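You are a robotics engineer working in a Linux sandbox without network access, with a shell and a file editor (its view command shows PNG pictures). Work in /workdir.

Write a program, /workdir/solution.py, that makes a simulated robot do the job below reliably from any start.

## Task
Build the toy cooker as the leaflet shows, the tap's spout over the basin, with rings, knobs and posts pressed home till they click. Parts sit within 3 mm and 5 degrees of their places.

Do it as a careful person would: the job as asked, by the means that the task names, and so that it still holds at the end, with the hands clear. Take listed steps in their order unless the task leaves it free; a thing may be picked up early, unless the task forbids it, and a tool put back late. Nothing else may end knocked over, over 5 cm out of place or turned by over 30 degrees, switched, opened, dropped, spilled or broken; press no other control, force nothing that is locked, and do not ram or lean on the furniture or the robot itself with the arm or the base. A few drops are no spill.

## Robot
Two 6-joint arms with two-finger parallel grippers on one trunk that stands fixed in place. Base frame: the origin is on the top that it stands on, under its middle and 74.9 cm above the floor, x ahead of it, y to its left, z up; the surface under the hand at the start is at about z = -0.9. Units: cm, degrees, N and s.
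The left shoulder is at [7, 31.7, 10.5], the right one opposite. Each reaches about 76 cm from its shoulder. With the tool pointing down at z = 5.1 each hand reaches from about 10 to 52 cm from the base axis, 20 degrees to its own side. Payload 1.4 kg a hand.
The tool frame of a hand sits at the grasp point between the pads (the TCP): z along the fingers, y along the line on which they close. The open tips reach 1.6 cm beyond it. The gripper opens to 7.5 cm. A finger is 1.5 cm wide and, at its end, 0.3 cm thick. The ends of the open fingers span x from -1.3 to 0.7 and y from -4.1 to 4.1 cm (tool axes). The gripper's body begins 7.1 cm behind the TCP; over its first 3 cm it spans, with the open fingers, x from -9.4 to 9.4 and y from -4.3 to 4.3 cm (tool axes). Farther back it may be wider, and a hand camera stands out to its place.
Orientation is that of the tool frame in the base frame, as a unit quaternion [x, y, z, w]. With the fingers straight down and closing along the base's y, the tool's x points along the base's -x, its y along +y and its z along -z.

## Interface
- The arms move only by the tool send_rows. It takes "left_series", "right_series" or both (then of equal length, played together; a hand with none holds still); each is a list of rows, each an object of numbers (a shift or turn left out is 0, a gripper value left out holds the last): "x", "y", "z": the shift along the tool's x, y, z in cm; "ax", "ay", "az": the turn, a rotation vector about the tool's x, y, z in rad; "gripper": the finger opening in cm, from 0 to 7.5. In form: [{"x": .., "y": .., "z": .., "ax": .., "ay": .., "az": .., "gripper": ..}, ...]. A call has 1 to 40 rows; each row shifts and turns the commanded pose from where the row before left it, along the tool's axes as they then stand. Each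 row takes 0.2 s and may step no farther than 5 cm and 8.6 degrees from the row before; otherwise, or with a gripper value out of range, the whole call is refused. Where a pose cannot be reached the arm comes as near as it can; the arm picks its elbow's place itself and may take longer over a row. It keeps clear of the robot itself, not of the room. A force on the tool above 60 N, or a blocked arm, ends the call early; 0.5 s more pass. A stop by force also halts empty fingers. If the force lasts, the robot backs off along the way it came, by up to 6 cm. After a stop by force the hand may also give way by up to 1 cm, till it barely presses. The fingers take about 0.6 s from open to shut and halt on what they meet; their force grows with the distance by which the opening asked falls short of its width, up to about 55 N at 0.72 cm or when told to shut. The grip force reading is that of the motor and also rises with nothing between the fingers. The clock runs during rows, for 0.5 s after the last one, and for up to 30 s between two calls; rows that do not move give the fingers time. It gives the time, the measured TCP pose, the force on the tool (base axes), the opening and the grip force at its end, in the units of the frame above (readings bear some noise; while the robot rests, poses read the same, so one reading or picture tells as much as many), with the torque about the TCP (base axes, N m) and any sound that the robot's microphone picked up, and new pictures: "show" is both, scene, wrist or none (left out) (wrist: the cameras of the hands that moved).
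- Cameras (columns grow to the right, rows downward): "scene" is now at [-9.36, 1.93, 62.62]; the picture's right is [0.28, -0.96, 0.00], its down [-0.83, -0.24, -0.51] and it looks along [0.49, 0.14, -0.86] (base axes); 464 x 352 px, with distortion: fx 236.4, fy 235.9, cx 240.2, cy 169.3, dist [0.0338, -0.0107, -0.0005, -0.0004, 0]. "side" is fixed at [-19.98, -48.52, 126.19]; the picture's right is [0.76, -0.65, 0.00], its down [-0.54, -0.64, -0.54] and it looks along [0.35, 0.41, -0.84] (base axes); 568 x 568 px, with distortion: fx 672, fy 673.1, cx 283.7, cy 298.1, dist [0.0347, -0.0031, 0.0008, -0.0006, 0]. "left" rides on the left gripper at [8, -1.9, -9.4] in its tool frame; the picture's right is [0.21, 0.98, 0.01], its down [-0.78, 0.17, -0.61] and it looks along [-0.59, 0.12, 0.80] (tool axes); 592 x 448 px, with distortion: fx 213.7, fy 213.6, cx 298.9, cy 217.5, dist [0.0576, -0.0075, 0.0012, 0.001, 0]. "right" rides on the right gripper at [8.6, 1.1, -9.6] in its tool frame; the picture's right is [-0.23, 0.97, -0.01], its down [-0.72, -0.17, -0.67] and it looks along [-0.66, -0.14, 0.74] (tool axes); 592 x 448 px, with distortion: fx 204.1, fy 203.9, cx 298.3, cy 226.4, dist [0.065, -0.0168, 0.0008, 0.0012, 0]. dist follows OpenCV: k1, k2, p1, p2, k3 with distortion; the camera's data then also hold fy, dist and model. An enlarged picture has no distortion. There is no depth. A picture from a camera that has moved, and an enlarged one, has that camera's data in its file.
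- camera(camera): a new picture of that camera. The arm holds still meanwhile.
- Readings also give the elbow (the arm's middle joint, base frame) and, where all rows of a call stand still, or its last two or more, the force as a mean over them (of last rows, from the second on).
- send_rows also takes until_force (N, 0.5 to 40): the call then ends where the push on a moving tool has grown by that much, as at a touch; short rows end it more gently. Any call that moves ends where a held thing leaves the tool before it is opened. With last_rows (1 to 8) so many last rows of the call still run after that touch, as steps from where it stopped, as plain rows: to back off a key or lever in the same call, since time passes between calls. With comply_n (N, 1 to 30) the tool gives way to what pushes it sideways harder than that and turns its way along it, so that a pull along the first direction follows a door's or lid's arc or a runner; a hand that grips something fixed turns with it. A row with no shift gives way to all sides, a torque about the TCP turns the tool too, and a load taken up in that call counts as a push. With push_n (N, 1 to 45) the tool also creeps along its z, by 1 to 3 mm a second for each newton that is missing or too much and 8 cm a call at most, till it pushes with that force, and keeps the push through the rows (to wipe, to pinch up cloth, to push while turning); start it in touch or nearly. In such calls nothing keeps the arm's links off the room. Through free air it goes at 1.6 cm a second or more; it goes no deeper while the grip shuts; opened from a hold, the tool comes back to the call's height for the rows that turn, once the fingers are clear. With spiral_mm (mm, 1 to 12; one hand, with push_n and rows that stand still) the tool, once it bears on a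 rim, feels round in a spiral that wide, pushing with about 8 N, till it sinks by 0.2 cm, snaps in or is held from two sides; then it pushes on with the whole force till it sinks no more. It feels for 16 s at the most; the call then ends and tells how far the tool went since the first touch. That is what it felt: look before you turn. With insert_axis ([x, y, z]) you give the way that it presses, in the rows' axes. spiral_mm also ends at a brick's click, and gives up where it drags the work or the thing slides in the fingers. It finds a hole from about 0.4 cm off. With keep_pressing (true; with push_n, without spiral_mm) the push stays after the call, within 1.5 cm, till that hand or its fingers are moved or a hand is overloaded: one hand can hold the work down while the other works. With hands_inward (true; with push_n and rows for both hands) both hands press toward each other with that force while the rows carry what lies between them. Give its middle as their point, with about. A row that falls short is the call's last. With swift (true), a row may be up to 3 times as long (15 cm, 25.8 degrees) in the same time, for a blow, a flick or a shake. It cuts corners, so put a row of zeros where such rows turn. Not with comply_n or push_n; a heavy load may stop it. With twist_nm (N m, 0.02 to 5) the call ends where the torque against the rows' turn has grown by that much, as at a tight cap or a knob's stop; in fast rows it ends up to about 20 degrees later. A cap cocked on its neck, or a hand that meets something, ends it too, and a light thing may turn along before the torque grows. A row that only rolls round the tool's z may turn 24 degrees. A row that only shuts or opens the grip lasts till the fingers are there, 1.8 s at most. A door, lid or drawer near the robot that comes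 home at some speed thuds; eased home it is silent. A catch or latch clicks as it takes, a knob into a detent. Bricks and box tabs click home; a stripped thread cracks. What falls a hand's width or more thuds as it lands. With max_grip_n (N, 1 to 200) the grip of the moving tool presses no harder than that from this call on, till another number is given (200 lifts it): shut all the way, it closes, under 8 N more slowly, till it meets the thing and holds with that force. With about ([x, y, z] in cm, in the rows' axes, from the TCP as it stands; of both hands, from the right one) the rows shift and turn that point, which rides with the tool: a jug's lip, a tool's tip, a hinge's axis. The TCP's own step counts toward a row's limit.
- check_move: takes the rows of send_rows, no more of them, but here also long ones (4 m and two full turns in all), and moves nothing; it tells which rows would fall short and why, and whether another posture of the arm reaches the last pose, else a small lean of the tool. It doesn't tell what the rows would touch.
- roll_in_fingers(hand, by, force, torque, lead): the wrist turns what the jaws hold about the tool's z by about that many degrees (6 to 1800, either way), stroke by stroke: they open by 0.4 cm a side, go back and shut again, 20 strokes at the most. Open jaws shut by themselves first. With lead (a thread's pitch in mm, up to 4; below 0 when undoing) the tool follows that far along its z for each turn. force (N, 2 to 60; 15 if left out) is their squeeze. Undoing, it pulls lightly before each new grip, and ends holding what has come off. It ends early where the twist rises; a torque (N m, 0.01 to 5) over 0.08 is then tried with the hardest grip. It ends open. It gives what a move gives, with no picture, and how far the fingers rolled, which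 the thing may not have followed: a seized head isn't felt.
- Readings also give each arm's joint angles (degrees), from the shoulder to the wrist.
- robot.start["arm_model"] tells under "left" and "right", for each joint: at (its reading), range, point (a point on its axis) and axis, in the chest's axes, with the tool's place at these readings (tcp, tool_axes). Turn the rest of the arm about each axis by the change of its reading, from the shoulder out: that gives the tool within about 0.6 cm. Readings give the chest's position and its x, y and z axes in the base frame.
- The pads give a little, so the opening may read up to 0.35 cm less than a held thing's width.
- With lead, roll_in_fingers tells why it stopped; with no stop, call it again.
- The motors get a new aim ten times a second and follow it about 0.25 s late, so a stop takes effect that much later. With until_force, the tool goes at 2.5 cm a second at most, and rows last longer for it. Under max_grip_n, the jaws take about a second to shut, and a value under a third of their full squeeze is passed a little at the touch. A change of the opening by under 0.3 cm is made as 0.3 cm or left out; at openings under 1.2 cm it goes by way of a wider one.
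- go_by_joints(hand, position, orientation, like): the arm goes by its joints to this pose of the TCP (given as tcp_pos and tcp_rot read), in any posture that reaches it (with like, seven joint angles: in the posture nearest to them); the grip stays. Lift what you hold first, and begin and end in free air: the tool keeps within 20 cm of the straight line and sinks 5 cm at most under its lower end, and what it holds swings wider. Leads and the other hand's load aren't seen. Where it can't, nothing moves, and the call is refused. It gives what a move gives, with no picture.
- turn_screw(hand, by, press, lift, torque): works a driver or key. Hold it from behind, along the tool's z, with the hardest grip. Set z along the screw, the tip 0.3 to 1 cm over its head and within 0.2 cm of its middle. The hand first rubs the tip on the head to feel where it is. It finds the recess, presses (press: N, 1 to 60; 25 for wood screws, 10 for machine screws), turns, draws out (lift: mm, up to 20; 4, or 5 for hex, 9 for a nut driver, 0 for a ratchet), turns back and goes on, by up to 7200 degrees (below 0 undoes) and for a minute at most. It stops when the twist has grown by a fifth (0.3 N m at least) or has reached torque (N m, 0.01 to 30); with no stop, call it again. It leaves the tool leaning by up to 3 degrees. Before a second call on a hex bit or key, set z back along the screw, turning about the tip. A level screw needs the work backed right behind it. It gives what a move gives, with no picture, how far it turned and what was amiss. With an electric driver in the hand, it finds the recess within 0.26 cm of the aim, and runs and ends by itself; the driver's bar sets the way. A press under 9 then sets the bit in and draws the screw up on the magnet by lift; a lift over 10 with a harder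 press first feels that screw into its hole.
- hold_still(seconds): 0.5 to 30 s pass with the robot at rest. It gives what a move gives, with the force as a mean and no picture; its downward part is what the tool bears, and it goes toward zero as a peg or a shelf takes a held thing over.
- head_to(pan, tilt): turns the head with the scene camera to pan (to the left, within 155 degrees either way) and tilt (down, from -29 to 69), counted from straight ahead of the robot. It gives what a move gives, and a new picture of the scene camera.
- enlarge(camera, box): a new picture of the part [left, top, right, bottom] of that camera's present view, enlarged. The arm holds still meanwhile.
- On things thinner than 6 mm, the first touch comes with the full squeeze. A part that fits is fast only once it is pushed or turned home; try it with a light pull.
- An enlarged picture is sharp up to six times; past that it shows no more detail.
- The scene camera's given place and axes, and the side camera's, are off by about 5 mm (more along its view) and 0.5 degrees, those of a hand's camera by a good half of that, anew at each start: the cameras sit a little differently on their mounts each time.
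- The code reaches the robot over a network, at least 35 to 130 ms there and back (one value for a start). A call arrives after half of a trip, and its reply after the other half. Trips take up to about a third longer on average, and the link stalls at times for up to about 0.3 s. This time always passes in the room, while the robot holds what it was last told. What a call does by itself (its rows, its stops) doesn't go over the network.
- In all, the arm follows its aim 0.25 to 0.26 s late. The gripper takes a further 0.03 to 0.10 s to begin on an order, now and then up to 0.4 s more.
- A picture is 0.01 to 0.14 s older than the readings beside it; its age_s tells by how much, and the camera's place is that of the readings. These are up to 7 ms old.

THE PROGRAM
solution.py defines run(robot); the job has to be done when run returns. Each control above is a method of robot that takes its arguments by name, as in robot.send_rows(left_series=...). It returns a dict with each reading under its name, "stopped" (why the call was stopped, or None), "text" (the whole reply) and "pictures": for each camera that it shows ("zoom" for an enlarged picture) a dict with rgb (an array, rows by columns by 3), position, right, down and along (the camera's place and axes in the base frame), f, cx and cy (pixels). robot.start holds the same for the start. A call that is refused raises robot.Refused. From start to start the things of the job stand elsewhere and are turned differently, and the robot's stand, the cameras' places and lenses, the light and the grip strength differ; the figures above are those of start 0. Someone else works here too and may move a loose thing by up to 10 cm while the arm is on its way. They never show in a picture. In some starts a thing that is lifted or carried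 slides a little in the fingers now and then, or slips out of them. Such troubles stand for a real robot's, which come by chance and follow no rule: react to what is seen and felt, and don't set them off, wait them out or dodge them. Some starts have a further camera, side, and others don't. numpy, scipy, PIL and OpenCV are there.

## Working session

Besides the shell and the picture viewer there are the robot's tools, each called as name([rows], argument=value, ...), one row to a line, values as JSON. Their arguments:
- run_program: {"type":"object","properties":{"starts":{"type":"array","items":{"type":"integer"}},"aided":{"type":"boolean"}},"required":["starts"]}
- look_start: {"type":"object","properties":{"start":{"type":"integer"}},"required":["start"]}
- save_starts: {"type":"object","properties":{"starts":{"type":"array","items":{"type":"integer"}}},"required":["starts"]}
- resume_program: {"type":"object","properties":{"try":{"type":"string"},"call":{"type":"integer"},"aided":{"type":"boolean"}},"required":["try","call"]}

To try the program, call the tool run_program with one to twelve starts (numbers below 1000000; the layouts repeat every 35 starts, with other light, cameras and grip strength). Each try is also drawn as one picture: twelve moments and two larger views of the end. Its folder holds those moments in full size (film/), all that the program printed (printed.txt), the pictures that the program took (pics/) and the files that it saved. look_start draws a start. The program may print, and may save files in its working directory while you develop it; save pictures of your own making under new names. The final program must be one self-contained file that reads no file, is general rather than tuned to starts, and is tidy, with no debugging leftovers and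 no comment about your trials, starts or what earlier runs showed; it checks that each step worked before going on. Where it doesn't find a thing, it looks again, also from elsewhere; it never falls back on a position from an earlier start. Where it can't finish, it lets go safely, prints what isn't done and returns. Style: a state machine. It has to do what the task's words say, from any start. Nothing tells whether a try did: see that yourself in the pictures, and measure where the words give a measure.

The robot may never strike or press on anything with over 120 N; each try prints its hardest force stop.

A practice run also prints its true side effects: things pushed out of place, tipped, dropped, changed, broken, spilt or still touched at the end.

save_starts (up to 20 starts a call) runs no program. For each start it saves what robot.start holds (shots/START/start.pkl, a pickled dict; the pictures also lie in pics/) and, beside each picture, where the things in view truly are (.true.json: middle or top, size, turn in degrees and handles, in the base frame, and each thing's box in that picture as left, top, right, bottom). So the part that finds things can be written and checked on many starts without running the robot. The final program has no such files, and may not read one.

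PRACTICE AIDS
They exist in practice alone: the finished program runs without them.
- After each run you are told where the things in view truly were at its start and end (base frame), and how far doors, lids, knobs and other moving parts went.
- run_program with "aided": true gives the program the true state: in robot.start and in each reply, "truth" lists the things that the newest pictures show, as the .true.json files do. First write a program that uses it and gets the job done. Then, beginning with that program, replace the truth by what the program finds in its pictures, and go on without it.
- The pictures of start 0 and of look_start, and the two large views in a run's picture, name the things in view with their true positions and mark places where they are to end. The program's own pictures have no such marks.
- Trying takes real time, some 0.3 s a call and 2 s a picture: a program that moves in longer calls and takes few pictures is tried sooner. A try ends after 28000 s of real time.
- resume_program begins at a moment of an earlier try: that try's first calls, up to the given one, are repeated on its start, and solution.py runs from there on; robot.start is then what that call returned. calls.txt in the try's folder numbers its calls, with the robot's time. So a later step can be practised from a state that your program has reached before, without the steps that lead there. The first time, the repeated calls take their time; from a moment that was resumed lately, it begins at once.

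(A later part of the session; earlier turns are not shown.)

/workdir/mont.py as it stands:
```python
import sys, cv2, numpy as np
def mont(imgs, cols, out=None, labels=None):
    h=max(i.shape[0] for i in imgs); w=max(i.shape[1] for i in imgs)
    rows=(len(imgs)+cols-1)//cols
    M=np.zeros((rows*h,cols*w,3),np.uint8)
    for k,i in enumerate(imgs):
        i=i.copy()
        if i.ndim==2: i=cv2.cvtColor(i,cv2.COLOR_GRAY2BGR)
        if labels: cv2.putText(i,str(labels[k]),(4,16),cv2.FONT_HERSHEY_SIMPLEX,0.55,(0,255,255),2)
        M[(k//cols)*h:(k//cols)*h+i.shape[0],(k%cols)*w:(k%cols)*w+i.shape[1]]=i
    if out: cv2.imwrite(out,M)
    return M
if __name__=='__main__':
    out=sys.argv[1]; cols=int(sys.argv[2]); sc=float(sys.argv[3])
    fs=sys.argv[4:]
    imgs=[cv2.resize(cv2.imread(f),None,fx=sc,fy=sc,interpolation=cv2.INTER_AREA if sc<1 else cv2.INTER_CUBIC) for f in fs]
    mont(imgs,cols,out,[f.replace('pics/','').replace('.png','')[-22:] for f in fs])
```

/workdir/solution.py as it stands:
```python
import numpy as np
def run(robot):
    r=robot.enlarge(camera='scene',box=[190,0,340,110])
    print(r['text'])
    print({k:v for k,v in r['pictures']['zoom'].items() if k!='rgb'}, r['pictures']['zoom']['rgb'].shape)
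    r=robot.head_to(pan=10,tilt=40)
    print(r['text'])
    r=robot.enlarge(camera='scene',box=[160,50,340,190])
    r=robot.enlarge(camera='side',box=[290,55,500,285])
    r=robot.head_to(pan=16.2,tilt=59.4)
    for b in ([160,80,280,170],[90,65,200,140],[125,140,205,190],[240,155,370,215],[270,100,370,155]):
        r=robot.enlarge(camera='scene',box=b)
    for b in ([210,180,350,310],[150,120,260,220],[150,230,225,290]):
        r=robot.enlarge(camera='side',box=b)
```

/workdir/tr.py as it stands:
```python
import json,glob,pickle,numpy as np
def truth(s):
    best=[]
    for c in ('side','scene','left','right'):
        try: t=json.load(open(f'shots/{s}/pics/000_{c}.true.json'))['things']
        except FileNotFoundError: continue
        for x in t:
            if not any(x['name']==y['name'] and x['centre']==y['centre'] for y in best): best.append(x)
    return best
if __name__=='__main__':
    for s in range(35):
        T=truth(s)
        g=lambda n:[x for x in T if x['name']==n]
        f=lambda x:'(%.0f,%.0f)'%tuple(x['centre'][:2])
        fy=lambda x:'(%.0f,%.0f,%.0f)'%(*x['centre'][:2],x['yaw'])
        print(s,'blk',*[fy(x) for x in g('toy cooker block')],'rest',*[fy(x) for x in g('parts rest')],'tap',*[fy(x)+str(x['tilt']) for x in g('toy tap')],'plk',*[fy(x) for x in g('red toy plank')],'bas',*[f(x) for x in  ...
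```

```bash
cd /workdir
python3 - <<'E'
import pickle,numpy as np
from scipy.spatial.transform import Rotation as Rot
np.set_printoptions(precision=3,suppress=True,linewidth=200)
for s in (0,1,7,24):
    d=pickle.load(open(f'/workdir/shots/{s}/start.pkl','rb'))
    for h in ('left','right'):
        m=d['arm_model'][h]
        P=np.array(m['point']);A=np.array(m['axis']);q=np.radians(m['at']);tcp=np.array(m['tcp']);R=np.array(m['tool_axes']).T
        # undo to zero config (q5 = 90)
        ref=np.radians([0,0,0,90,0,90,0])
        for j in range(7):
            if j==2: continue
            r=Rot.from_rotvec(A[j]/np.linalg.norm(A[j])*(ref[j]-q[j])).as_matrix()
            for k in range(j+1,7):
                P[k]=P[j]+r@(P[k]-P[j]);A[k]=r@A[k]
            tcp=P[j]+r@(tcp-P[j]);R=r@R
        print(s,h,P[[0,1,3,4,5,6]].ravel(),tcp,d['chest position'])
        if s==0: print(A,R)
E
```

```text
0 left [ 6.    30.    -4.09   8.001 30.003  0.     8.003 30.    26.4   32.503 30.002 32.401 39.906 29.998 36.347 43.434 30.001 32.393] [56.531 30.001 27.992] [-0.01, -0.0, 10.51]
[[ 0.  0. -1.]
 [-0.  1.  0.]
 [ 0.  0.  0.]
 [-0.  1.  0.]
 [-0.  1. -0.]
 [ 0. -0.  1.]
 [-1.  0.  0.]] [[-0.  0.  1.]
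 [ 0.  1. -0.]
 [-1.  0. -0.]]
0 right [  6.    -30.     -4.09    8.    -29.995   0.      7.998 -29.994  26.399  32.504 -30.003  32.407  39.904 -30.     36.353  43.435 -30.004  32.408] [ 56.536 -29.997  28.001] [-0.01, -0.0, 10.51]
[[ 0.  0.  1.]
 [ 0.  1.  0.]
 [ 0.  0.  0.]
 [ 0.  1. -0.]
 [ 0.  1.  0.]
 [-0. -0. -1.]
 [ 1. -0. -0.]] [[-0.  0.  1.]
 [-0.  1. -0.]
 [-1. -0. -0.]]
1 left [ 6.    30.    -4.09   8.    29.993 -0.     7.995 30.002 26.399 32.502 29.998 32.404 39.899 30.002 36.354 43.43  29.995 32.404] [56.534 29.996 28.003] [0.0, -0.01, 10.5]
1 right [  6.    -30.     -4.09    8.    -29.998  -0.      8.002 -29.999  26.403  32.505 -29.993  32.401  39.902 -29.995  36.348  43.427 -30.     32.396] [ 56.531 -29.995  27.995] [0.0, -0.01, 10.5]
7 left [ 6.    30.    -4.09   8.001 29.995 -0.     8.    29.996 26.408 32.498 29.995 32.397 39.894 30.005 36.346 43.428 29.998 32.398] [56.52  29.997 27.994] [0.01, -0.0, 10.48]
7 right [  6.    -30.     -4.09    8.    -29.993   0.      8.001 -29.998  26.404  32.504 -29.997  32.403  39.902 -29.999  36.354  43.436 -29.995  32.4  ] [ 56.533 -29.998  28.006] [0.01, -0.0, 10.48]
24 left [ 6.    30.    -4.09   8.    29.994 -0.     7.999 30.001 26.403 32.501 29.993 32.395 39.897 29.998 36.347 43.423 30.    32.393] [56.529 29.992 27.992] [0.02, -0.01, 10.5]
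24 right [  6.    -30.     -4.09    7.994 -29.997   0.      7.997 -29.994  26.403  32.497 -30.002  32.409  39.896 -29.996  36.365  43.427 -29.998  32.41 ] [ 56.528 -29.999  28.011] [0.02, -0.01, 10.5]
```

```bash
cd /workdir; cat > kin.py <<'E'
import numpy as np
from scipy.spatial.transform import Rotation as Rot
def rv(v): return Rot.from_rotvec(v).as_matrix()
def Rz(a): c,s=np.cos(a),np.sin(a); return np.array([[c,-s,0],[s,c,0],[0,0,1.]])
def Ry(a): c,s=np.cos(a),np.sin(a); return np.array([[c,0,s],[0,1,0],[-s,0,c]])
def Rx(a): c,s=np.cos(a),np.sin(a); return np.array([[1,0,0],[0,c,-s],[0,s,c]])
def T(R=np.eye(3),p=(0,0,0)):
    M=np.eye(4);M[:3,:3]=R;M[:3,3]=p;return M
def inv(M): return T(M[:3,:3].T,-M[:3,:3].T@M[:3,3])
SG={'left':-1,'right':1}
T0=np.array([[0,0,1],[0,1,0],[-1,0,0.]])
def canon(h,deg):
    d=np.radians(np.array(deg,float)); s=SG[h]
    return np.array([s*d[0],d[1],d[3],d[4],-s*(d[5]-np.pi/2),s*d[6]])
def uncanon(h,q):
    s=SG[h]; d=np.degrees(q)
    return [s*d[0],d[1],0.0,d[2],d[3],90-s*d[4],s*d[5]]
def fk(h,q,full=False):
    b=np.array([6,-30*SG[h],10.5]); R=Rz(q[0]); s=b+R@[2,0,0]
    R=R@Ry(q[1]); e=s+R@[0,0,26.4]
    R=R@Ry(q[2]-np.pi/2); w4=e+R@[24.5,0,6]
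    R=R@Ry(q[3]); w=w4+R@[7.4,0,0]
    R=R@Rz(q[4])@Rx(q[5])@T0
    M=T(R,w+R@[4.4,0,16.63])
    return (M,[b,s,e,w4,w]) if full else M
LO=np.radians([-148,-88,2,-88,-88,-118]);HI=np.radians([148,118,175,88,88,118])
FA=np.hypot(24.5,6);FO=np.arctan2(6,24.5)
def ik(h,M):
    R=M[:3,:3]; w=M[:3,3]-R@[4.4,0,16.63]-np.array([6,-30*SG[h],10.5])
    q0=np.arctan2(w[1],w[0]); r=np.hypot(w[0],w[1])-2
    A=Rz(-q0)@R@T0.T
    q4=np.arcsin(np.clip(A[1,0],-1,1)); ph=np.arctan2(-A[2,0],A[0,0]); q5=np.arctan2(-A[1,2],A[1,1])
    x=r-7.4*np.cos(ph); z=w[2]+7.4*np.sin(ph); d=np.hypot(x,z)
    c=(d*d-26.4**2-FA**2)/(2*26.4*FA)
    if abs(c)>1: return None
    g=np.arccos(c); q1=np.arctan2(x,z)-np.arctan2(FA*np.sin(g),26.4+FA*c); q2=g+FO
    q3=ph-(q1+q2-np.pi/2); q3=(q3+np.pi)%(2*np.pi)-np.pi
    return np.array([q0,q1,q2,q3,q4,q5])
def pose(r,h): return T(Rot.from_quat(r[h+'_tcp_rot']).as_matrix(),r[h+'_tcp_pos'])
def down(yaw,tilt=0,side=0):
    return Rz(np.radians(yaw))@Ry(-np.radians(tilt))@Rx(np.radians(side))@np.diag([-1,1,-1.])
def rows_between(A,B,step=3.0,turn=7.0,n=None,g=None):
    d=B[:3,3]-A[:3,3]; w=Rot.from_matrix(A[:3,:3].T@B[:3,:3]).as_rotvec()
    if n is None: n=max(1,int(np.ceil(max(np.linalg.norm(d)/step,np.degrees(np.linalg.norm(w))/turn))))
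    out=[];R=A[:3,:3]
    for i in range(n):
        s=R.T@d/n; row=dict(x=s[0],y=s[1],z=s[2],ax=w[0]/n,ay=w[1]/n,az=w[2]/n)
        row={k:float(v) for k,v in row.items()}
        if g is not None: row['gripper']=g
        out.append(row); R=R@rv(w/n)
    return out
E
python3 - <<'E'
import pickle
from kin import *
np.set_printoptions(precision=3,suppress=True,linewidth=200)
for s in (0,1,24):
    d=pickle.load(open(f'/workdir/shots/{s}/start.pkl','rb'))
    for h in SG:
        q=canon(h,d['arm_model'][h]['at']); M=fk(h,q); E=inv(M)@pose(d,h)
        print(E[:3,3],np.degrees(Rot.from_matrix(E[:3,:3]).as_rotvec()),np.degrees(ik(h,M)-q))
E
cat > exp1.py <<'E'
import pickle
class Log:
    def __init__(s,robot): s.r=robot; s.L=[]; s.last=robot.start; s.add('start',{},robot.start)
    def add(s,n,k,r):
        s.L.append((n,k,{a:({c:{x:y for x,y in p.items() if x!='rgb'} for c,p in b.items()} if a=='pictures' else b) for a,b in r.items()}))
    def __getattr__(s,n):
        def f(**k):
            r=getattr(s.r,n)(**k); s.add(n,k,r)
            if 'left_tcp_pos' in r: s.last=r
            return r
        return f
    def save(s): pickle.dump(s.L,open('log.pkl','wb'))
def err(A,B):
    E=inv(A)@B
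    return np.round(B[:3,3]-A[:3,3],2),np.round(np.degrees(Rot.from_matrix(B[:3,:3]@A[:3,:3].T).as_rotvec()),1)
def run(robot):
    R=Log(robot)
    cmd={h:pose(R.last,h) for h in SG}
    def go(h,M,g=None,**k):
        rows=rows_between(cmd[h],M,g=g)
        r=R.send_rows(**{h+'_series':rows},**k); cmd[h]=M
        print(h,'err',*err(M,pose(r,h)),r[h+'_contact_force'],r['stopped'],r['time'])
        return r
    try:
        r=go('right',T(down(0),[35,-20,10]),show='wrist'); print(r['text'])
        r=R.hold_still(seconds=2); print(*err(cmd['right'],pose(r,'right')))
        for i in range(3):
            r=R.send_rows(right_series=[dict(x=0.0)]); print('zero',*err(cmd['right'],pose(r,'right')))
        for ax in range(3):
            for d in [0.1]*8+[-0.1]*12+[0.1]*4:
                M=cmd['right'].copy();M[ax,3]+=d
                r=R.send_rows(right_series=rows_between(cmd['right'],M)); cmd['right']=M
                print(ax,np.round(M[:3,3],2),r['right_tcp_pos'],err(M,pose(r,'right'))[1],r['right_joint angles'],r['right_contact_force'])
        print(R.check_move(right_series=[dict(z=-30.0)])['text'])
        go('right',T(down(0),[35,-20,14]))
        go('right',T(down(90,0),[25,-8,13]),show='both')
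        R.head_to(pan=-15,tilt=50)
        R.enlarge(camera='scene',box=[150,60,330,260])
        R.enlarge(camera='side',box=[200,150,500,450])
        go('right',T(down(90,30),[25,-2,20]),g=0.0,show='both')
        R.enlarge(camera='scene',box=[130,40,350,240])
        go('right',T(down(0,60),[42,-20,28]),g=3.0,show='both')
        R.enlarge(camera='scene',box=[150,20,370,220])
        R.enlarge(camera='side',box=[268,100,568,400])
    finally:
        R.save()
E
cat kin.py exp1.py > solution.py
```

```text
[-0.008 -0.017 -0.001] [-0.049  0.04  -0.021] [ 0.  0. -0.  0.  0.  0.]
[0.001 0.003 0.005] [-0.008  0.063 -0.045] [-0. -0.  0.  0. -0. -0.]
[-0.001 -0.003 -0.003] [ 0.076 -0.089 -0.02 ] [ 0. -0.  0. -0.  0.  0.]
[ 0.001  0.015 -0.003] [-0.102  0.018 -0.064] [ 0.  0.  0.  0. -0.  0.]
[ 0.003  0.003 -0.017] [ 0.021  0.054 -0.007] [ 0. -0.  0. -0.  0.  0.]
[-0.001 -0.001 -0.018] [-0.001  0.082  0.024] [ 0. -0.  0.  0.  0.  0.]
```

run_program(starts=[0], aided=true)

```text
start 0: the program ran to its end; ended at 72 s after 88 calls; force stops 0; side effects: none; picture: runs/004_start0/film.png
truly, at the start (base frame, cm): toy cooker block middle [41.7, 24.0, 2.8], turned 86.0 degrees; toy sink basin middle [26.8, -19.2, 0.3], turned 91.0 degrees; toy tap middle [21.1, 40.3, -0.1], turned 12.0 degrees; tiled back board middle [42.4, 52.7, 4.7], turned 103.0 degrees; red toy plank middle [50.1, -8.7, -0.1], turned 90.0 degrees; toy hob ring middle [26.7, -9.4, -0.2], turned -127.0 degrees; toy hob ring middle [27.1, -1.8, -0.2], turned 95.0 degrees; red toy knob middle [23.4, 28.2, 0.1], turned -2.0 degrees; red toy knob middle [27.0, 8.3, 0.1], turned 84.0 degrees; blue toy knob middle [12.9, -22.3, 0.1], turned -171.0 degrees; grooved post middle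 [36.2, 59.6, 6.5], turned 103.0 degrees; grooved post middle [40.0, 43.7, 6.5], turned 103.0 degrees; parts rest middle [40.1, 52.1, 0.2], turned -77.0 degrees; pencil case middle [68.6, -28.1, 2.2], turned -87.0 degrees
truly, at the end (base frame, cm): toy cooker block middle [41.7, 24.0, 2.8], turned 86.0 degrees; toy sink basin middle [26.8, -19.2, 0.3], turned 91.0 degrees; toy tap middle [21.1, 40.3, -0.1], turned 12.0 degrees; tiled back board middle [42.4, 52.7, 4.7], turned 103.0 degrees; red toy plank middle [50.1, -8.7, -0.1], turned 90.0 degrees; toy hob ring middle [26.7, -9.4, -0.2], turned -127.0 degrees; toy hob ring middle [27.1, -1.8, -0.2], turned 95.0 degrees; red toy knob middle [23.4, 28.2, 0.1], turned -2.0 degrees; red toy knob middle [27.0, 8.3, 0.1], turned 84.0 degrees; blue toy knob middle [12.9, -22.3, 0.1], turned -171.0 degrees; grooved post middle [36.2, 59.6, 6.5], turned 103.0 degrees; grooved post middle [40.0, 43.7, 6.5], turned 103.0 degrees; parts rest middle [40.1, 52.1, 0.2], turned -77.0 degrees; pencil case middle [68.6, -28.1, 2.2], turned -87.0 degrees
.6, 73.5, 89.9, 16.5] [-1.2, -1.0, -1.6]
2 [ 35.  -20.   10.8] [35.04, -20.13, 10.57] [ 0.   0.2 -0.1] [16.4, 17.1, 0.0, 89.3, 73.8, 89.9, 16.4] [-3.9, -1.2, -2.6]
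2 [ 35.  -20.   10.7] [35.08, -20.15, 10.55] [ 0.1  0.2 -0.1] [16.3, 17.1, 0.0, 89.4, 73.7, 89.9, 16.5] [1.5, 0.4, 2.0]
2 [ 35.  -20.   10.6] [35.05, -20.06, 10.54] [0.1 0.2 0. ] [16.5, 17.1, 0.0, 89.4, 73.7, 89.9, 16.5] [-0.3, -0.4, 0.0]
2 [ 35.  -20.   10.5] [35.04, -20.02, 10.48] [0.1 0.1 0.1] [16.6, 17.1, 0.0, 89.5, 73.6, 89.9, 16.5] [1.3, 0.2, 0.6]
2 [ 35.  -20.   10.4] [35.04, -20.02, 10.49] [0.1 0.1 0.1] [16.6, 17.1, 0.0, 89.5, 73.6, 89.9, 16.5] [1.6, -0.8, 0.8]
2 [ 35.  -20.   10.3] [35.05, -20.05, 10.45] [0.1 0.1 0. ] [16.5, 17.1, 0.0, 89.5, 73.5, 89.9, 16.5] [0.9, 0.2, 0.7]
2 [ 35.  -20.   10.2] [35.03, -20.01, 10.35] [0.1 0.1 0. ] [16.6, 17.1, 0.0, 89.8, 73.2, 89.9, 16.5] [0.8, -0.8, 1.5]
2 [ 35.  -20.   10.1] [35.03, -20.02, 10.23] [0.1 0.1 0.1] [16.6, 17.0, 0.0, 90.1, 72.9, 89.9, 16.5] [1.1, -0.9, 0.1]
2 [ 35. -20.  10.] [34.92, -20.07, 9.99] [0.  0.3 0.1] [16.6, 17.0, 0.0, 90.7, 72.5, 89.9, 16.5] [1.2, 0.0, 0.5]
2 [ 35.  -20.    9.9] [34.93, -20.1, 9.99] [0.  0.3 0. ] [16.5, 17.0, 0.0, 90.7, 72.6, 89.9, 16.5] [0.2, -0.6, -0.5]
2 [ 35.  -20.    9.8] [35.01, -19.99, 9.9] [0.1 0.1 0.1] [16.6, 17.0, 0.0, 90.8, 72.2, 89.9, 16.5] [2.2, 0.4, 2.4]
2 [ 35.  -20.    9.7] [35.01, -20.04, 9.79] [0.1 0.1 0.1] [16.6, 17.0, 0.0, 91.1, 71.9, 89.9, 16.5] [1.8, 0.1, 1.7]
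2 [ 35.  -20.    9.6] [34.99, -20.02, 9.68] [0.1 0.1 0.1] [16.6, 17.0, 0.0, 91.4, 71.6, 89.9, 16.5] [0.7, -0.4, 0.6]
2 [ 35.  -20.    9.7] [34.99, -20.06, 9.7] [0.1 0.1 0. ] [16.5, 17.0, 0.0, 91.4, 71.7, 89.9, 16.5] [0.6, 0.3, -0.1]
2 [ 35.  -20.    9.8] [34.99, -20.05, 9.69] [0.1 0.1 0. ] [16.5, 17.0, 0.0, 91.4, 71.7, 89.9, 16.5] [-0.4, 1.1, -0.3]
2 [ 35.  -20.    9.9] [34.98, -20.06, 9.7] [0.1 0.1 0. ] [16.5, 17.0, 0.0, 91.4, 71.7, 89.9, 16.5] [-0.7, -0.2, -1.3]
2 [ 35. -20.  10.] [35.0, -20.06, 9.9] [0.1 0.1 0. ] [16.5, 17.0, 0.0, 90.9, 72.2, 89.9, 16.5] [-0.8, -0.5, -0.4]
right hand would fall short: row 1 (row 1: joint 4 at its end (1 is at the shoulder); short by 23.5 cm and 0.0 degrees; no clear posture reaches the last pose from here)
right err [-0.18 -0.11 -0.37] [0.  0.5 0. ] [-0.7, -0.5, -2.7] None 62.3
right err [-0.02 -0.06 -0.09] [-0.1  0.1 -0.3] [-0.5, 1.0, -0.5] None 65.5
right err [-0.1  -0.04 -0.21] [-0.6  0.3  0.4] [3.9, 2.9, 3.6] None 68.7
right err [-0.43 -0.18 -0.16] [-0.4  0.3  0.4] [-0.1, 0.0, 0.4] None 72.2
```

```bash
cd /workdir; head -75 runs/004_start0/printed.txt | cut -c1-190; ls runs/004_start0 runs/004_start0/pics | tr '\n' ' '; python3 mont.py v/a.png 3 1 $(ls runs/004_start0/pics/*.png | grep -v 000_ | grep -v scene)
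```

```text
right err [ 0.24 -0.3   0.05] [0.1 0.3 0.1] [1.3, 0.5, 2.3] None 1.4
time: 1.4
left_tcp_pos: [20.9, 61.91, 11.22]
left_tcp_rot: [-0.004, 1.0, 0.008, 0.0]
left_contact_force: [-0.4, -0.3, -0.4]
left_moment: [0.02, 0.02, 0.0]
left_grip_width: 7.5
left_finger_force: 0.1
left_joint angles: [-58.7, 21.8, 0.0, 81.5, 76.0, 90.4, -58.3]
left_elbow: [12.09, 40.09, 34.99]
right_tcp_pos: [35.24, -20.3, 10.05]
right_tcp_rot: [-0.001, 1.0, 0.001, -0.003]
right_contact_force: [1.3, 0.5, 2.3]
right_moment: [-0.06, 0.07, -0.02]
right_grip_width: 7.5
right_finger_force: 0.1
right_joint angles: [16.0, 17.5, 0.0, 89.9, 72.8, 89.8, 16.0]
right_elbow: [15.61, -27.19, 35.71]
right joints allow a turn about the tool's z of: [100.0, -140.0]
chest position: [-0.01, -0.0, 10.51]
chest axes: [[1.0, 0.0, 0.0], [0.0, 1.0, 0.0], [0.0, 0.0, 1.0]]
head pan, tilt: [16.2, 59.4]
[ 0.22 -0.28  0.05] [0.  0.3 0.1]
zero [ 0.22 -0.28  0.05] [0.  0.3 0.1]
zero [ 0.22 -0.28  0.05] [0.  0.3 0.1]
zero [ 0.22 -0.28  0.05] [0.  0.3 0.1]
0 [ 35.1 -20.   10. ] [35.24, -20.29, 10.0] [0.  0.3 0. ] [16.1, 17.5, 0.0, 90.1, 72.7, 89.9, 16.1] [1.8, 1.2, 1.2]
0 [ 35.2 -20.   10. ] [35.21, -20.21, 10.01] [0.  0.3 0.1] [16.2, 17.5, 0.0, 90.0, 72.7, 89.9, 16.1] [-1.4, -0.6, -1.0]
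0 [ 35.3 -20.   10. ] [35.29, -20.16, 10.05] [0.1 0.1 0.1] [16.2, 17.5, 0.0, 89.8, 72.7, 89.9, 16.2] [2.8, -0.4, 0.6]
0 [ 35.4 -20.   10. ] [35.39, -20.16, 10.1] [0.1 0.  0.1] [16.2, 17.7, 0.0, 89.6, 72.7, 89.9, 16.1] [-1.7, -1.1, 0.0]
0 [ 35.5 -20.   10. ] [35.46, -20.13, 10.05] [0.1 0.1 0.1] [16.2, 17.9, 0.0, 89.4, 72.7, 89.9, 16.1] [-2.3, -0.8, -0.4]
0 [ 35.6 -20.   10. ] [35.6, -20.12, 10.08] [0.1 0.  0. ] [16.2, 18.1, 0.0, 89.1, 72.8, 89.9, 16.1] [-2.0, -0.9, 0.1]
0 [ 35.7 -20.   10. ] [35.61, -20.12, 10.08] [0.1 0.  0. ] [16.2, 18.1, 0.0, 89.1, 72.8, 89.9, 16.1] [-1.4, -0.7, -1.4]
0 [ 35.8 -20.   10. ] [35.76, -20.04, 10.08] [ 0.1 -0.1  0.1] [16.2, 18.4, 0.0, 88.6, 72.9, 89.9, 16.1] [-3.7, -2.7, -1.4]
0 [ 35.7 -20.   10. ] [35.82, -20.16, 10.09] [ 0.2 -0.2 -0.1] [16.0, 18.4, 0.0, 88.6, 72.8, 89.9, 16.1] [4.4, 2.8, 1.8]
0 [ 35.6 -20.   10. ] [35.74, -20.03, 10.08] [ 0.1 -0.1  0. ] [16.2, 18.4, 0.0, 88.7, 72.8, 89.9, 16.2] [0.3, -0.2, 0.5]
0 [ 35.5 -20.   10. ] [35.64, -20.04, 9.98] [0.1 0.1 0.1] [16.3, 18.4, 0.0, 88.9, 72.8, 89.9, 16.2] [1.8, 0.6, 0.4]
0 [ 35.4 -20.   10. ] [35.64, -20.04, 9.98] [0.1 0.1 0.1] [16.2, 18.4, 0.0, 88.9, 72.8, 89.9, 16.2] [1.4, -0.7, 0.8]
0 [ 35.3 -20.   10. ] [35.45, -20.05, 9.92] [0.  0.2 0. ] [16.3, 18.1, 0.0, 89.5, 72.7, 89.9, 16.3] [6.0, 1.0, 1.4]
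0 [ 35.2 -20.   10. ] [35.41, -20.03, 9.88] [0.  0.3 0.1] [16.4, 18.1, 0.0, 89.5, 72.7, 89.9, 16.3] [1.9, 1.0, 0.2]
0 [ 35.1 -20.   10. ] [35.29, -20.07, 9.89] [0.  0.3 0.1] [16.3, 17.8, 0.0, 89.9, 72.6, 89.9, 16.3] [5.4, 1.9, 1.7]
0 [ 35. -20.  10.] [35.27, -20.06, 9.99] [0.1 0.2 0.1] [16.4, 17.6, 0.0, 89.9, 72.6, 89.9, 16.3] [0.7, -0.1, 1.3]
0 [ 34.9 -20.   10. ] [34.99, -20.11, 10.0] [0.  0.2 0. ] [16.4, 17.1, 0.0, 90.6, 72.5, 89.9, 16.5] [5.4, 2.2, 1.9]
0 [ 34.8 -20.   10. ] [34.82, -20.07, 9.93] [0.  0.3 0.1] [16.6, 16.9, 0.0, 91.1, 72.4, 89.9, 16.5] [1.5, 0.2, 0.2]
0 [ 34.7 -20.   10. ] [34.82, -20.08, 9.93] [0.  0.3 0.1] [16.6, 16.9, 0.0, 91.1, 72.4, 89.9, 16.5] [2.1, 0.3, -0.5]
0 [ 34.6 -20.   10. ] [34.66, -20.12, 9.85] [0.  0.3 0.1] [16.6, 16.6, 0.0, 91.6, 72.2, 89.9, 16.5] [2.3, 0.4, 0.8]
0 [ 34.7 -20.   10. ] [34.66, -20.13, 9.85] [0.  0.3 0.1] [16.6, 16.6, 0.0, 91.6, 72.2, 89.9, 16.5] [0.4, 0.0, 0.3]
0 [ 34.8 -20.   10. ] [34.75, -20.09, 9.95] [0.  0.3 0.1] [16.6, 16.6, 0.0, 91.3, 72.3, 89.9, 16.5] [-0.9, -1.1, -1.0]
0 [ 34.9 -20.   10. ] [34.86, -20.09, 10.01] [0.1 0.1 0. ] [16.5, 16.7, 0.0, 91.1, 72.3, 89.9, 16.5] [-0.9, -1.2, -1.5]
0 [ 35. -20.  10.] [34.97, -20.05, 10.03] [0.1 0.  0.1] [16.6, 16.8, 0.0, 90.8, 72.3, 89.9, 16.5] [-2.1, -0.9, -1.9]
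1 [ 35.  -19.9  10. ] [34.96, -19.95, 10.02] [0.1 0.  0.1] [16.7, 16.8, 0.0, 90.8, 72.3, 89.9, 16.7] [-2.3, -1.1, -1.1]
1 [ 35.  -19.8  10. ] [34.96, -19.96, 10.02] [0.1 0.  0.1] [16.7, 16.8, 0.0, 90.8, 72.3, 89.9, 16.6] [-1.9, -1.1, -1.6]
1 [ 35.  -19.7  10. ] [35.06, -19.81, 10.04] [ 0.1 -0.1  0.1] [16.9, 17.1, 0.0, 90.5, 72.3, 89.9, 16.8] [-1.4, -1.8, -0.2]
1 [ 35.  -19.6  10. ] [35.07, -19.69, 10.05] [ 0.2 -0.1  0.1] [17.1, 17.2, 0.0, 90.3, 72.3, 89.9, 16.9] [-1.0, -0.2, -0.2]
1 [ 35.  -19.5  10. ] [35.05, -19.62, 10.05] [ 0.2 -0.1  0.1] [17.2, 17.1, 0.0, 90.3, 72.3, 89.9, 17.1] [-1.9, -1.1, 0.4]
1 [ 35.  -19.4  10. ] [35.01, -19.51, 10.06] [ 0.2 -0.1  0.1] [17.4, 17.1, 0.0, 90.3, 72.3, 89.9, 17.3] [-1.5, -0.6, -0.2]
1 [ 35.  -19.3  10. ] [34.97, -19.35, 10.05] [ 0.2 -0.1  0.1] [17.7, 17.1, 0.0, 90.3, 72.3, 89.9, 17.6] [-2.0, -0.8, 0.0]
1 [ 35.  -19.2  10. ] [34.93, -19.25, 10.05] [ 0.2 -0.2  0.1] [17.8, 17.1, 0.0, 90.4, 72.3, 89.9, 17.7] [-0.7, -0.8, -0.3]
1 [ 35.  -19.3  10. ] [34.91, -19.29, 10.06] [ 0.1 -0.1  0.1] [17.8, 17.1, 0.0, 90.3, 72.4, 89.9, 17.7] [-1.8, -0.3, -1.2]
1 [ 35.  -19.4  10. ] [34.96, -19.35, 10.04] [ 0.2 -0.1  0. ] [17.6, 17.1, 0.0, 90.4, 72.4, 89.9, 17.7] [-0.2, 0.5, 0.3]
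1 [ 35.  -19.5  10. ] [34.98, -19.38, 10.0] [ 0.1  0.  -0.1] [17.6, 17.2, 0.0, 90.3, 72.4, 89.9, 17.7] [-1.1, -0.5, -0.6]
1 [ 35.  -19.6  10. ] [34.97, -19.43, 10.03] [0.1 0.  0. ] [17.5, 17.2, 0.0, 90.3, 72.4, 89.9, 17.5] [0.1, 0.2, 0.3]
1 [ 35.  -19.7  10. ] [35.03, -19.65, 10.0] [ 0.1  0.  -0.1] [17.2, 17.2, 0.0, 90.4, 72.4, 89.9, 17.2] [0.9, 0.4, 1.0]
1 [ 35.  -19.8  10. ] [35.05, -19.71, 9.99] [ 0.1  0.  -0.1] [17.0, 17.2, 0.0, 90.4, 72.4, 89.9, 17.1] [0.9, 0.6, 0.3]
1 [ 35.  -19.9  10. ] [35.02, -19.85, 9.9] [0.1 0.1 0. ] [16.8, 17.2, 0.0, 90.6, 72.3, 89.9, 16.9] [1.0, 0.9, -0.2]
1 [ 35. -20.  10.] [35.07, -19.95, 9.94] [0.1 0.1 0. ] [16.7, 17.2, 0.0, 90.6, 72.3, 89.9, 16.7] [1.3, 0.9, 0.6]
1 [ 35.  -20.1  10. ] [35.1, -20.03, 9.91] [0.1 0.1 0. ] [16.5, 17.2, 0.0, 90.6, 72.3, 89.9, 16.6] [1.1, 0.7, 0.8]
1 [ 35.  -20.2  10. ] [35.1, -20.02, 9.91] [0.1 0.1 0. ] [16.5, 17.2, 0.0, 90.6, 72.3, 89.9, 16.6] [0.6, 0.5, 1.0]
1 [ 35.  -20.3  10. ] [35.01, -20.15, 9.92] [ 0.1  0.1 -0.1] [16.4, 17.0, 0.0, 90.8, 72.3, 89.9, 16.5] [1.5, 0.6, 0.2]
1 [ 35.  -20.4  10. ] [35.04, -20.25, 9.94] [0.1 0.2 0. ] [16.2, 17.0, 0.0, 90.8, 72.3, 89.9, 16.2] [1.5, 0.5, 0.3]
1 [ 35.  -20.3  10. ] [35.04, -20.23, 9.94] [0.1 0.2 0. ] [16.2, 17.0, 0.0, 90.8, 72.3, 89.9, 16.3] [1.4, 0.3, -0.6]
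1 [ 35.  -20.2  10. ] [35.02, -20.16, 9.92] [0.  0.2 0.1] [16.4, 17.1, 0.0, 90.8, 72.3, 89.9, 16.3] [-1.3, -0.6, -1.6]
1 [ 35.  -20.1  10. ] [35.02, -20.12, 9.92] [0.1 0.2 0.1] [16.5, 17.0, 0.0, 90.8, 72.3, 89.9, 16.4] [1.3, -0.5, 0.4]
1 [ 35. -20.  10.] [34.99, -20.06, 9.95] [0.1 0.2 0.1] [16.6, 17.0, 0.0, 90.8, 72.3, 89.9, 16.5] [0.5, -0.4, -1.2]
2 [ 35.  -20.   10.1] [34.95, -20.08, 9.96] [0.  0.3 0.1] [16.5, 17.0, 0.0, 90.8, 72.4, 89.9, 16.4] [0.8, -0.3, -0.5]
runs/004_start0: calls.txt film film.png log.pkl pics printed.txt solution.py  runs/004_start0/pics: 000_left.json 000_left.png 000_right.json 000_right.png 000_scene.json 000_scene.png 000_side.json 000_side.png 001_right.json 001_right.png 091_right.json 091_right.png 091_scene.json 091_scene.png 092_scene.json 092_scene.png 093_zoom.json 093_zoom.png 094_zoom.json 094_zoom.png 095_right.json 095_right.png 095_scene.json 095_scene.png 096_zoom.json 096_zoom.png 097_right.json 097_right.png 097_scene.json 097_scene.png 098_zoom.json 098_zoom.png 099_zoom.json 099_zoom.png 
```

View /workdir/v/a.png

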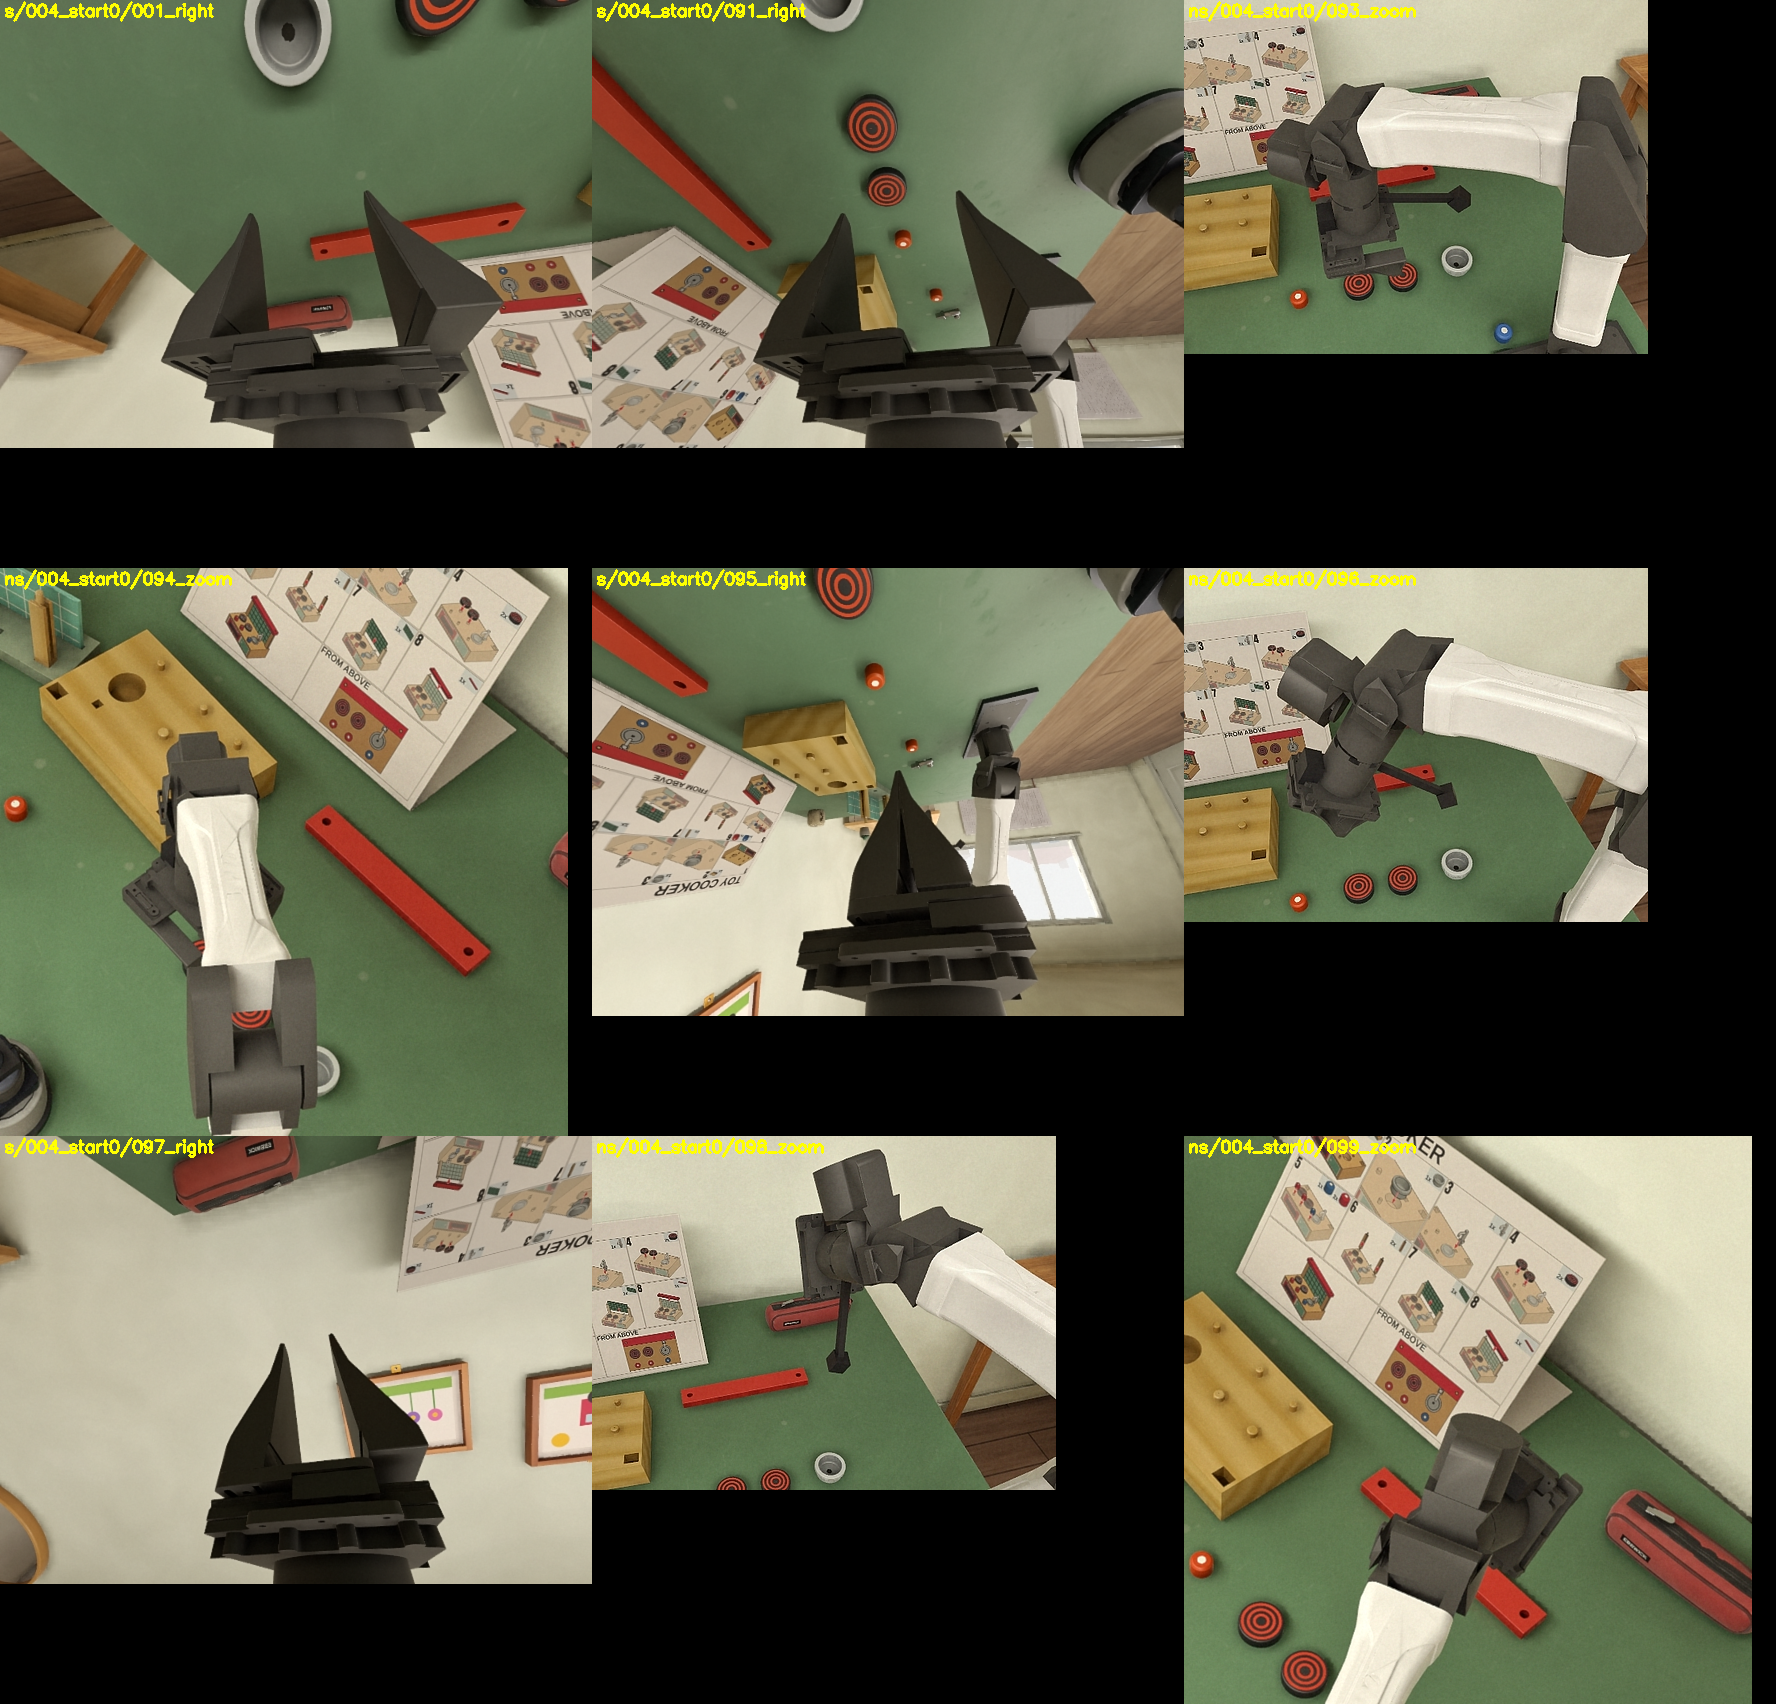

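```bash
cd /workdir; cat > xl.py <<'E'
import pickle
class Log:
    def __init__(s,robot): s.r=robot; s.L=[]; s.last=robot.start; s.add('start',{},robot.start)
    def add(s,n,k,r):
        s.L.append((n,k,{a:({c:{x:y for x,y in p.items() if x!='rgb'} for c,p in b.items()} if a=='pictures' else b) for a,b in r.items()}))
    def __getattr__(s,n):
        def f(**k):
            r=getattr(s.r,n)(**k); s.add(n,k,r)
            if 'left_tcp_pos' in r: s.last=r
            return r
        return f
    def save(s): pickle.dump(s.L,open('log.pkl','wb'))
def err(A,B):
    return np.round(B[:3,3]-A[:3,3],2),np.round(np.degrees(Rot.from_matrix(B[:3,:3]@A[:3,:3].T).as_rotvec()),1)
def ok(q,m=1): return q is not None and (q>LO+np.radians(m)).all() and (q<HI-np.radians(m)).all()
def camT(p): return T(np.array([p['right'],p['down'],p['along']]).T,p['position'])
class X:
    def __init__(s,robot):
        s.R=Log(robot); s.cmd={h:pose(robot.start,h) for h in SG}
        s.C={h:inv(pose(robot.start,h))@camT(robot.start['pictures'][h]) for h in SG}
        s.K={h:robot.start['pictures'][h] for h in robot.start['pictures']}
        s.scene=robot.start['pictures']['scene']
    def path(s,h,Ms,g=None,**k):
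        rows=[];A=s.cmd[h]
        for M in Ms: rows+=rows_between(A,M,g=g);A=M
        while rows:
            r=s.R.send_rows(**{h+'_series':rows[:40]},**(k if len(rows)<=40 else {})); rows=rows[40:]
        s.cmd[h]=A
        print(len(s.R.L)-1,h,'err',*err(A,pose(r,h)),r[h+'_contact_force'],r['stopped'],r['time'])
        return r
    def go(s,h,M,g=None,**k): return s.path(h,[M],g,**k)
    def goj(s,h,M,g=None,**k):
        a=ik(h,s.cmd[h]);b=ik(h,M)
        if not ok(b): print('unreachable',h,None if b is None else np.degrees(b)); return None
        n=int(np.abs(b-a).max()/np.radians(4))+1
        return s.path(h,[fk(h,a+(b-a)*(i+1)/n) for i in range(n)],g,**k)
    def zoom(s,cam,P,z=6):
        p=s.scene if cam=='scene' else s.K[cam]
        Cw=pose(s.R.last,cam)@s.C[cam] if cam in SG else camT(p)
        v=inv(Cw)@np.r_[P,1]; u=v[:2]/v[2]; r2=u@u; d=p['dist']; u=u*(1+d[0]*r2+d[1]*r2*r2)*p['f']+[p['cx'],p['cy']]
        H,W=p['rgb'].shape[:2]; w,hh=W/z,H/z
        x=np.clip(u[0]-w/2,0,W-w);y=np.clip(u[1]-hh/2,0,H-hh)
        return s.R.enlarge(camera=cam,box=[int(x),int(y),int(x+w),int(y+hh)])
    def head(s,pan,tilt): s.scene=s.R.head_to(pan=pan,tilt=tilt)['pictures']['scene']
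def frame(z,x):
    z=np.array(z,float);z/=np.linalg.norm(z);x=np.array(x,float);x-=z*(x@z);x/=np.linalg.norm(x)
    return np.array([x,np.cross(z,x),z]).T
E
cat > exp2.py <<'E'
def run(robot):
    x=X(robot);R=x.R
    try:
        x.head(-15,50)
        P=np.array([28,-3,27.]); v=P+[0,-7,0]-x.scene['position']; v/=np.linalg.norm(v)
        z=np.array([0.2,1,0]);z=z-v*(z@v)
        x.goj('right',T(frame(z,np.cross(z,v)),P),g=3.0) or x.goj('right',T(frame(z,-np.cross(z,v)),P),g=3.0)
        x.zoom('scene',P+[0,-7,0],2.8)
        x.goj('right',T(frame(z,v),P),g=7.5) or x.goj('right',T(frame(z,-v),P),g=7.5)
        x.zoom('scene',P+[0,-7,0],2.8)
        x.go('right',x.cmd['right'],g=0.0); R.hold_still(seconds=1)
        x.zoom('scene',P+[0,-7,0],2.8)
        x.go('right',x.cmd['right'],g=7.5)
        x.goj('right',T(down(0,10),[35,-25,14]))
        x.goj('left',T(down(30,0),[23,41,10]))
        x.goj('left',T(down(30,0),[22,41,4]),show='wrist')
        x.zoom('left',[21.1,40.3,0],4.5)
        x.goj('left',T(down(120,0),[22,41,4]),show='wrist')
        x.zoom('left',[21.1,40.3,0],4.5)
        x.goj('left',T(down(30,20),[25,45,14]))
        x.goj('left',T(down(20,25),[41,45,20]),show='wrist')
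        x.zoom('left',[40,43.7,12],5)
        x.zoom('left',[40,43.7,1],4)
        x.goj('left',T(down(100,25),[41,50,19]),show='wrist')
        x.zoom('left',[40,43.7,12],5)
        x.goj('left',T(down(-60,25),[48,48,19]),show='wrist')
        x.zoom('left',[42,50,5],2)
    finally:
        R.save()
E
cat kin.py xl.py exp2.py > solution.py; python3 - <<'E'
from tr import *
np.set_printoptions(precision=4,suppress=True,linewidth=200)
import collections
S=collections.defaultdict(list)
for s in range(35):
    T=truth(s); b=[x for x in T if x['name']=='toy cooker block'][0]
    for x in T: S[x['name']].append(np.r_[x['size'],x['foot_top_z'][0]-b['foot_top_z'][0]]/b['size'][0]*27)
for k,v in S.items(): print(k,np.median(v,0),np.std(v,0))
E
```

```text
toy cooker block [27.     17.      7.7143  0.    ] [0.     0.0339 0.0292 0.    ]
toy sink basin [5.5936 5.5936 2.5904 0.    ] [0.0284 0.0284 0.0266 0.    ]
toy tap [ 1.8     4.6259  6.4032 -0.203 ] [0.0273 0.0325 0.0316 0.3954]
tiled back board [22.0909  0.6    10.3929  0.6   ] [0.032  0.0261 0.029  0.0327]
red toy plank [27.      3.9801  1.6     0.    ] [0.     0.0258 0.0258 0.    ]
toy hob ring [5.4 5.4 1.5 0. ] [0.0269 0.0269 0.0257 0.    ]
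red toy knob [2.7931 2.7931 2.     0.    ] [0.0254 0.0254 0.0296 0.    ]
blue toy knob [2.7931 2.7931 2.     0.    ] [0.0254 0.0254 0.0296 0.    ]
grooved post [ 2.3977  1.8    14.2941  0.6   ] [0.029  0.0273 0.0319 0.0327]
parts rest [25.0074  9.      2.2     0.    ] [0.0405 0.027  0.0305 0.    ]
pencil case [20.      6.1     5.8655  0.    ] [1.2771 0.3831 0.373  0.    ]
leaflet [41.7584 19.1428 26.3908  0.    ] [2.7333 1.2529 1.7253 0.    ]
ball of twine [7.2541 7.2541 6.9519 0.    ] [0.433  0.433  0.4353 0.    ]
```

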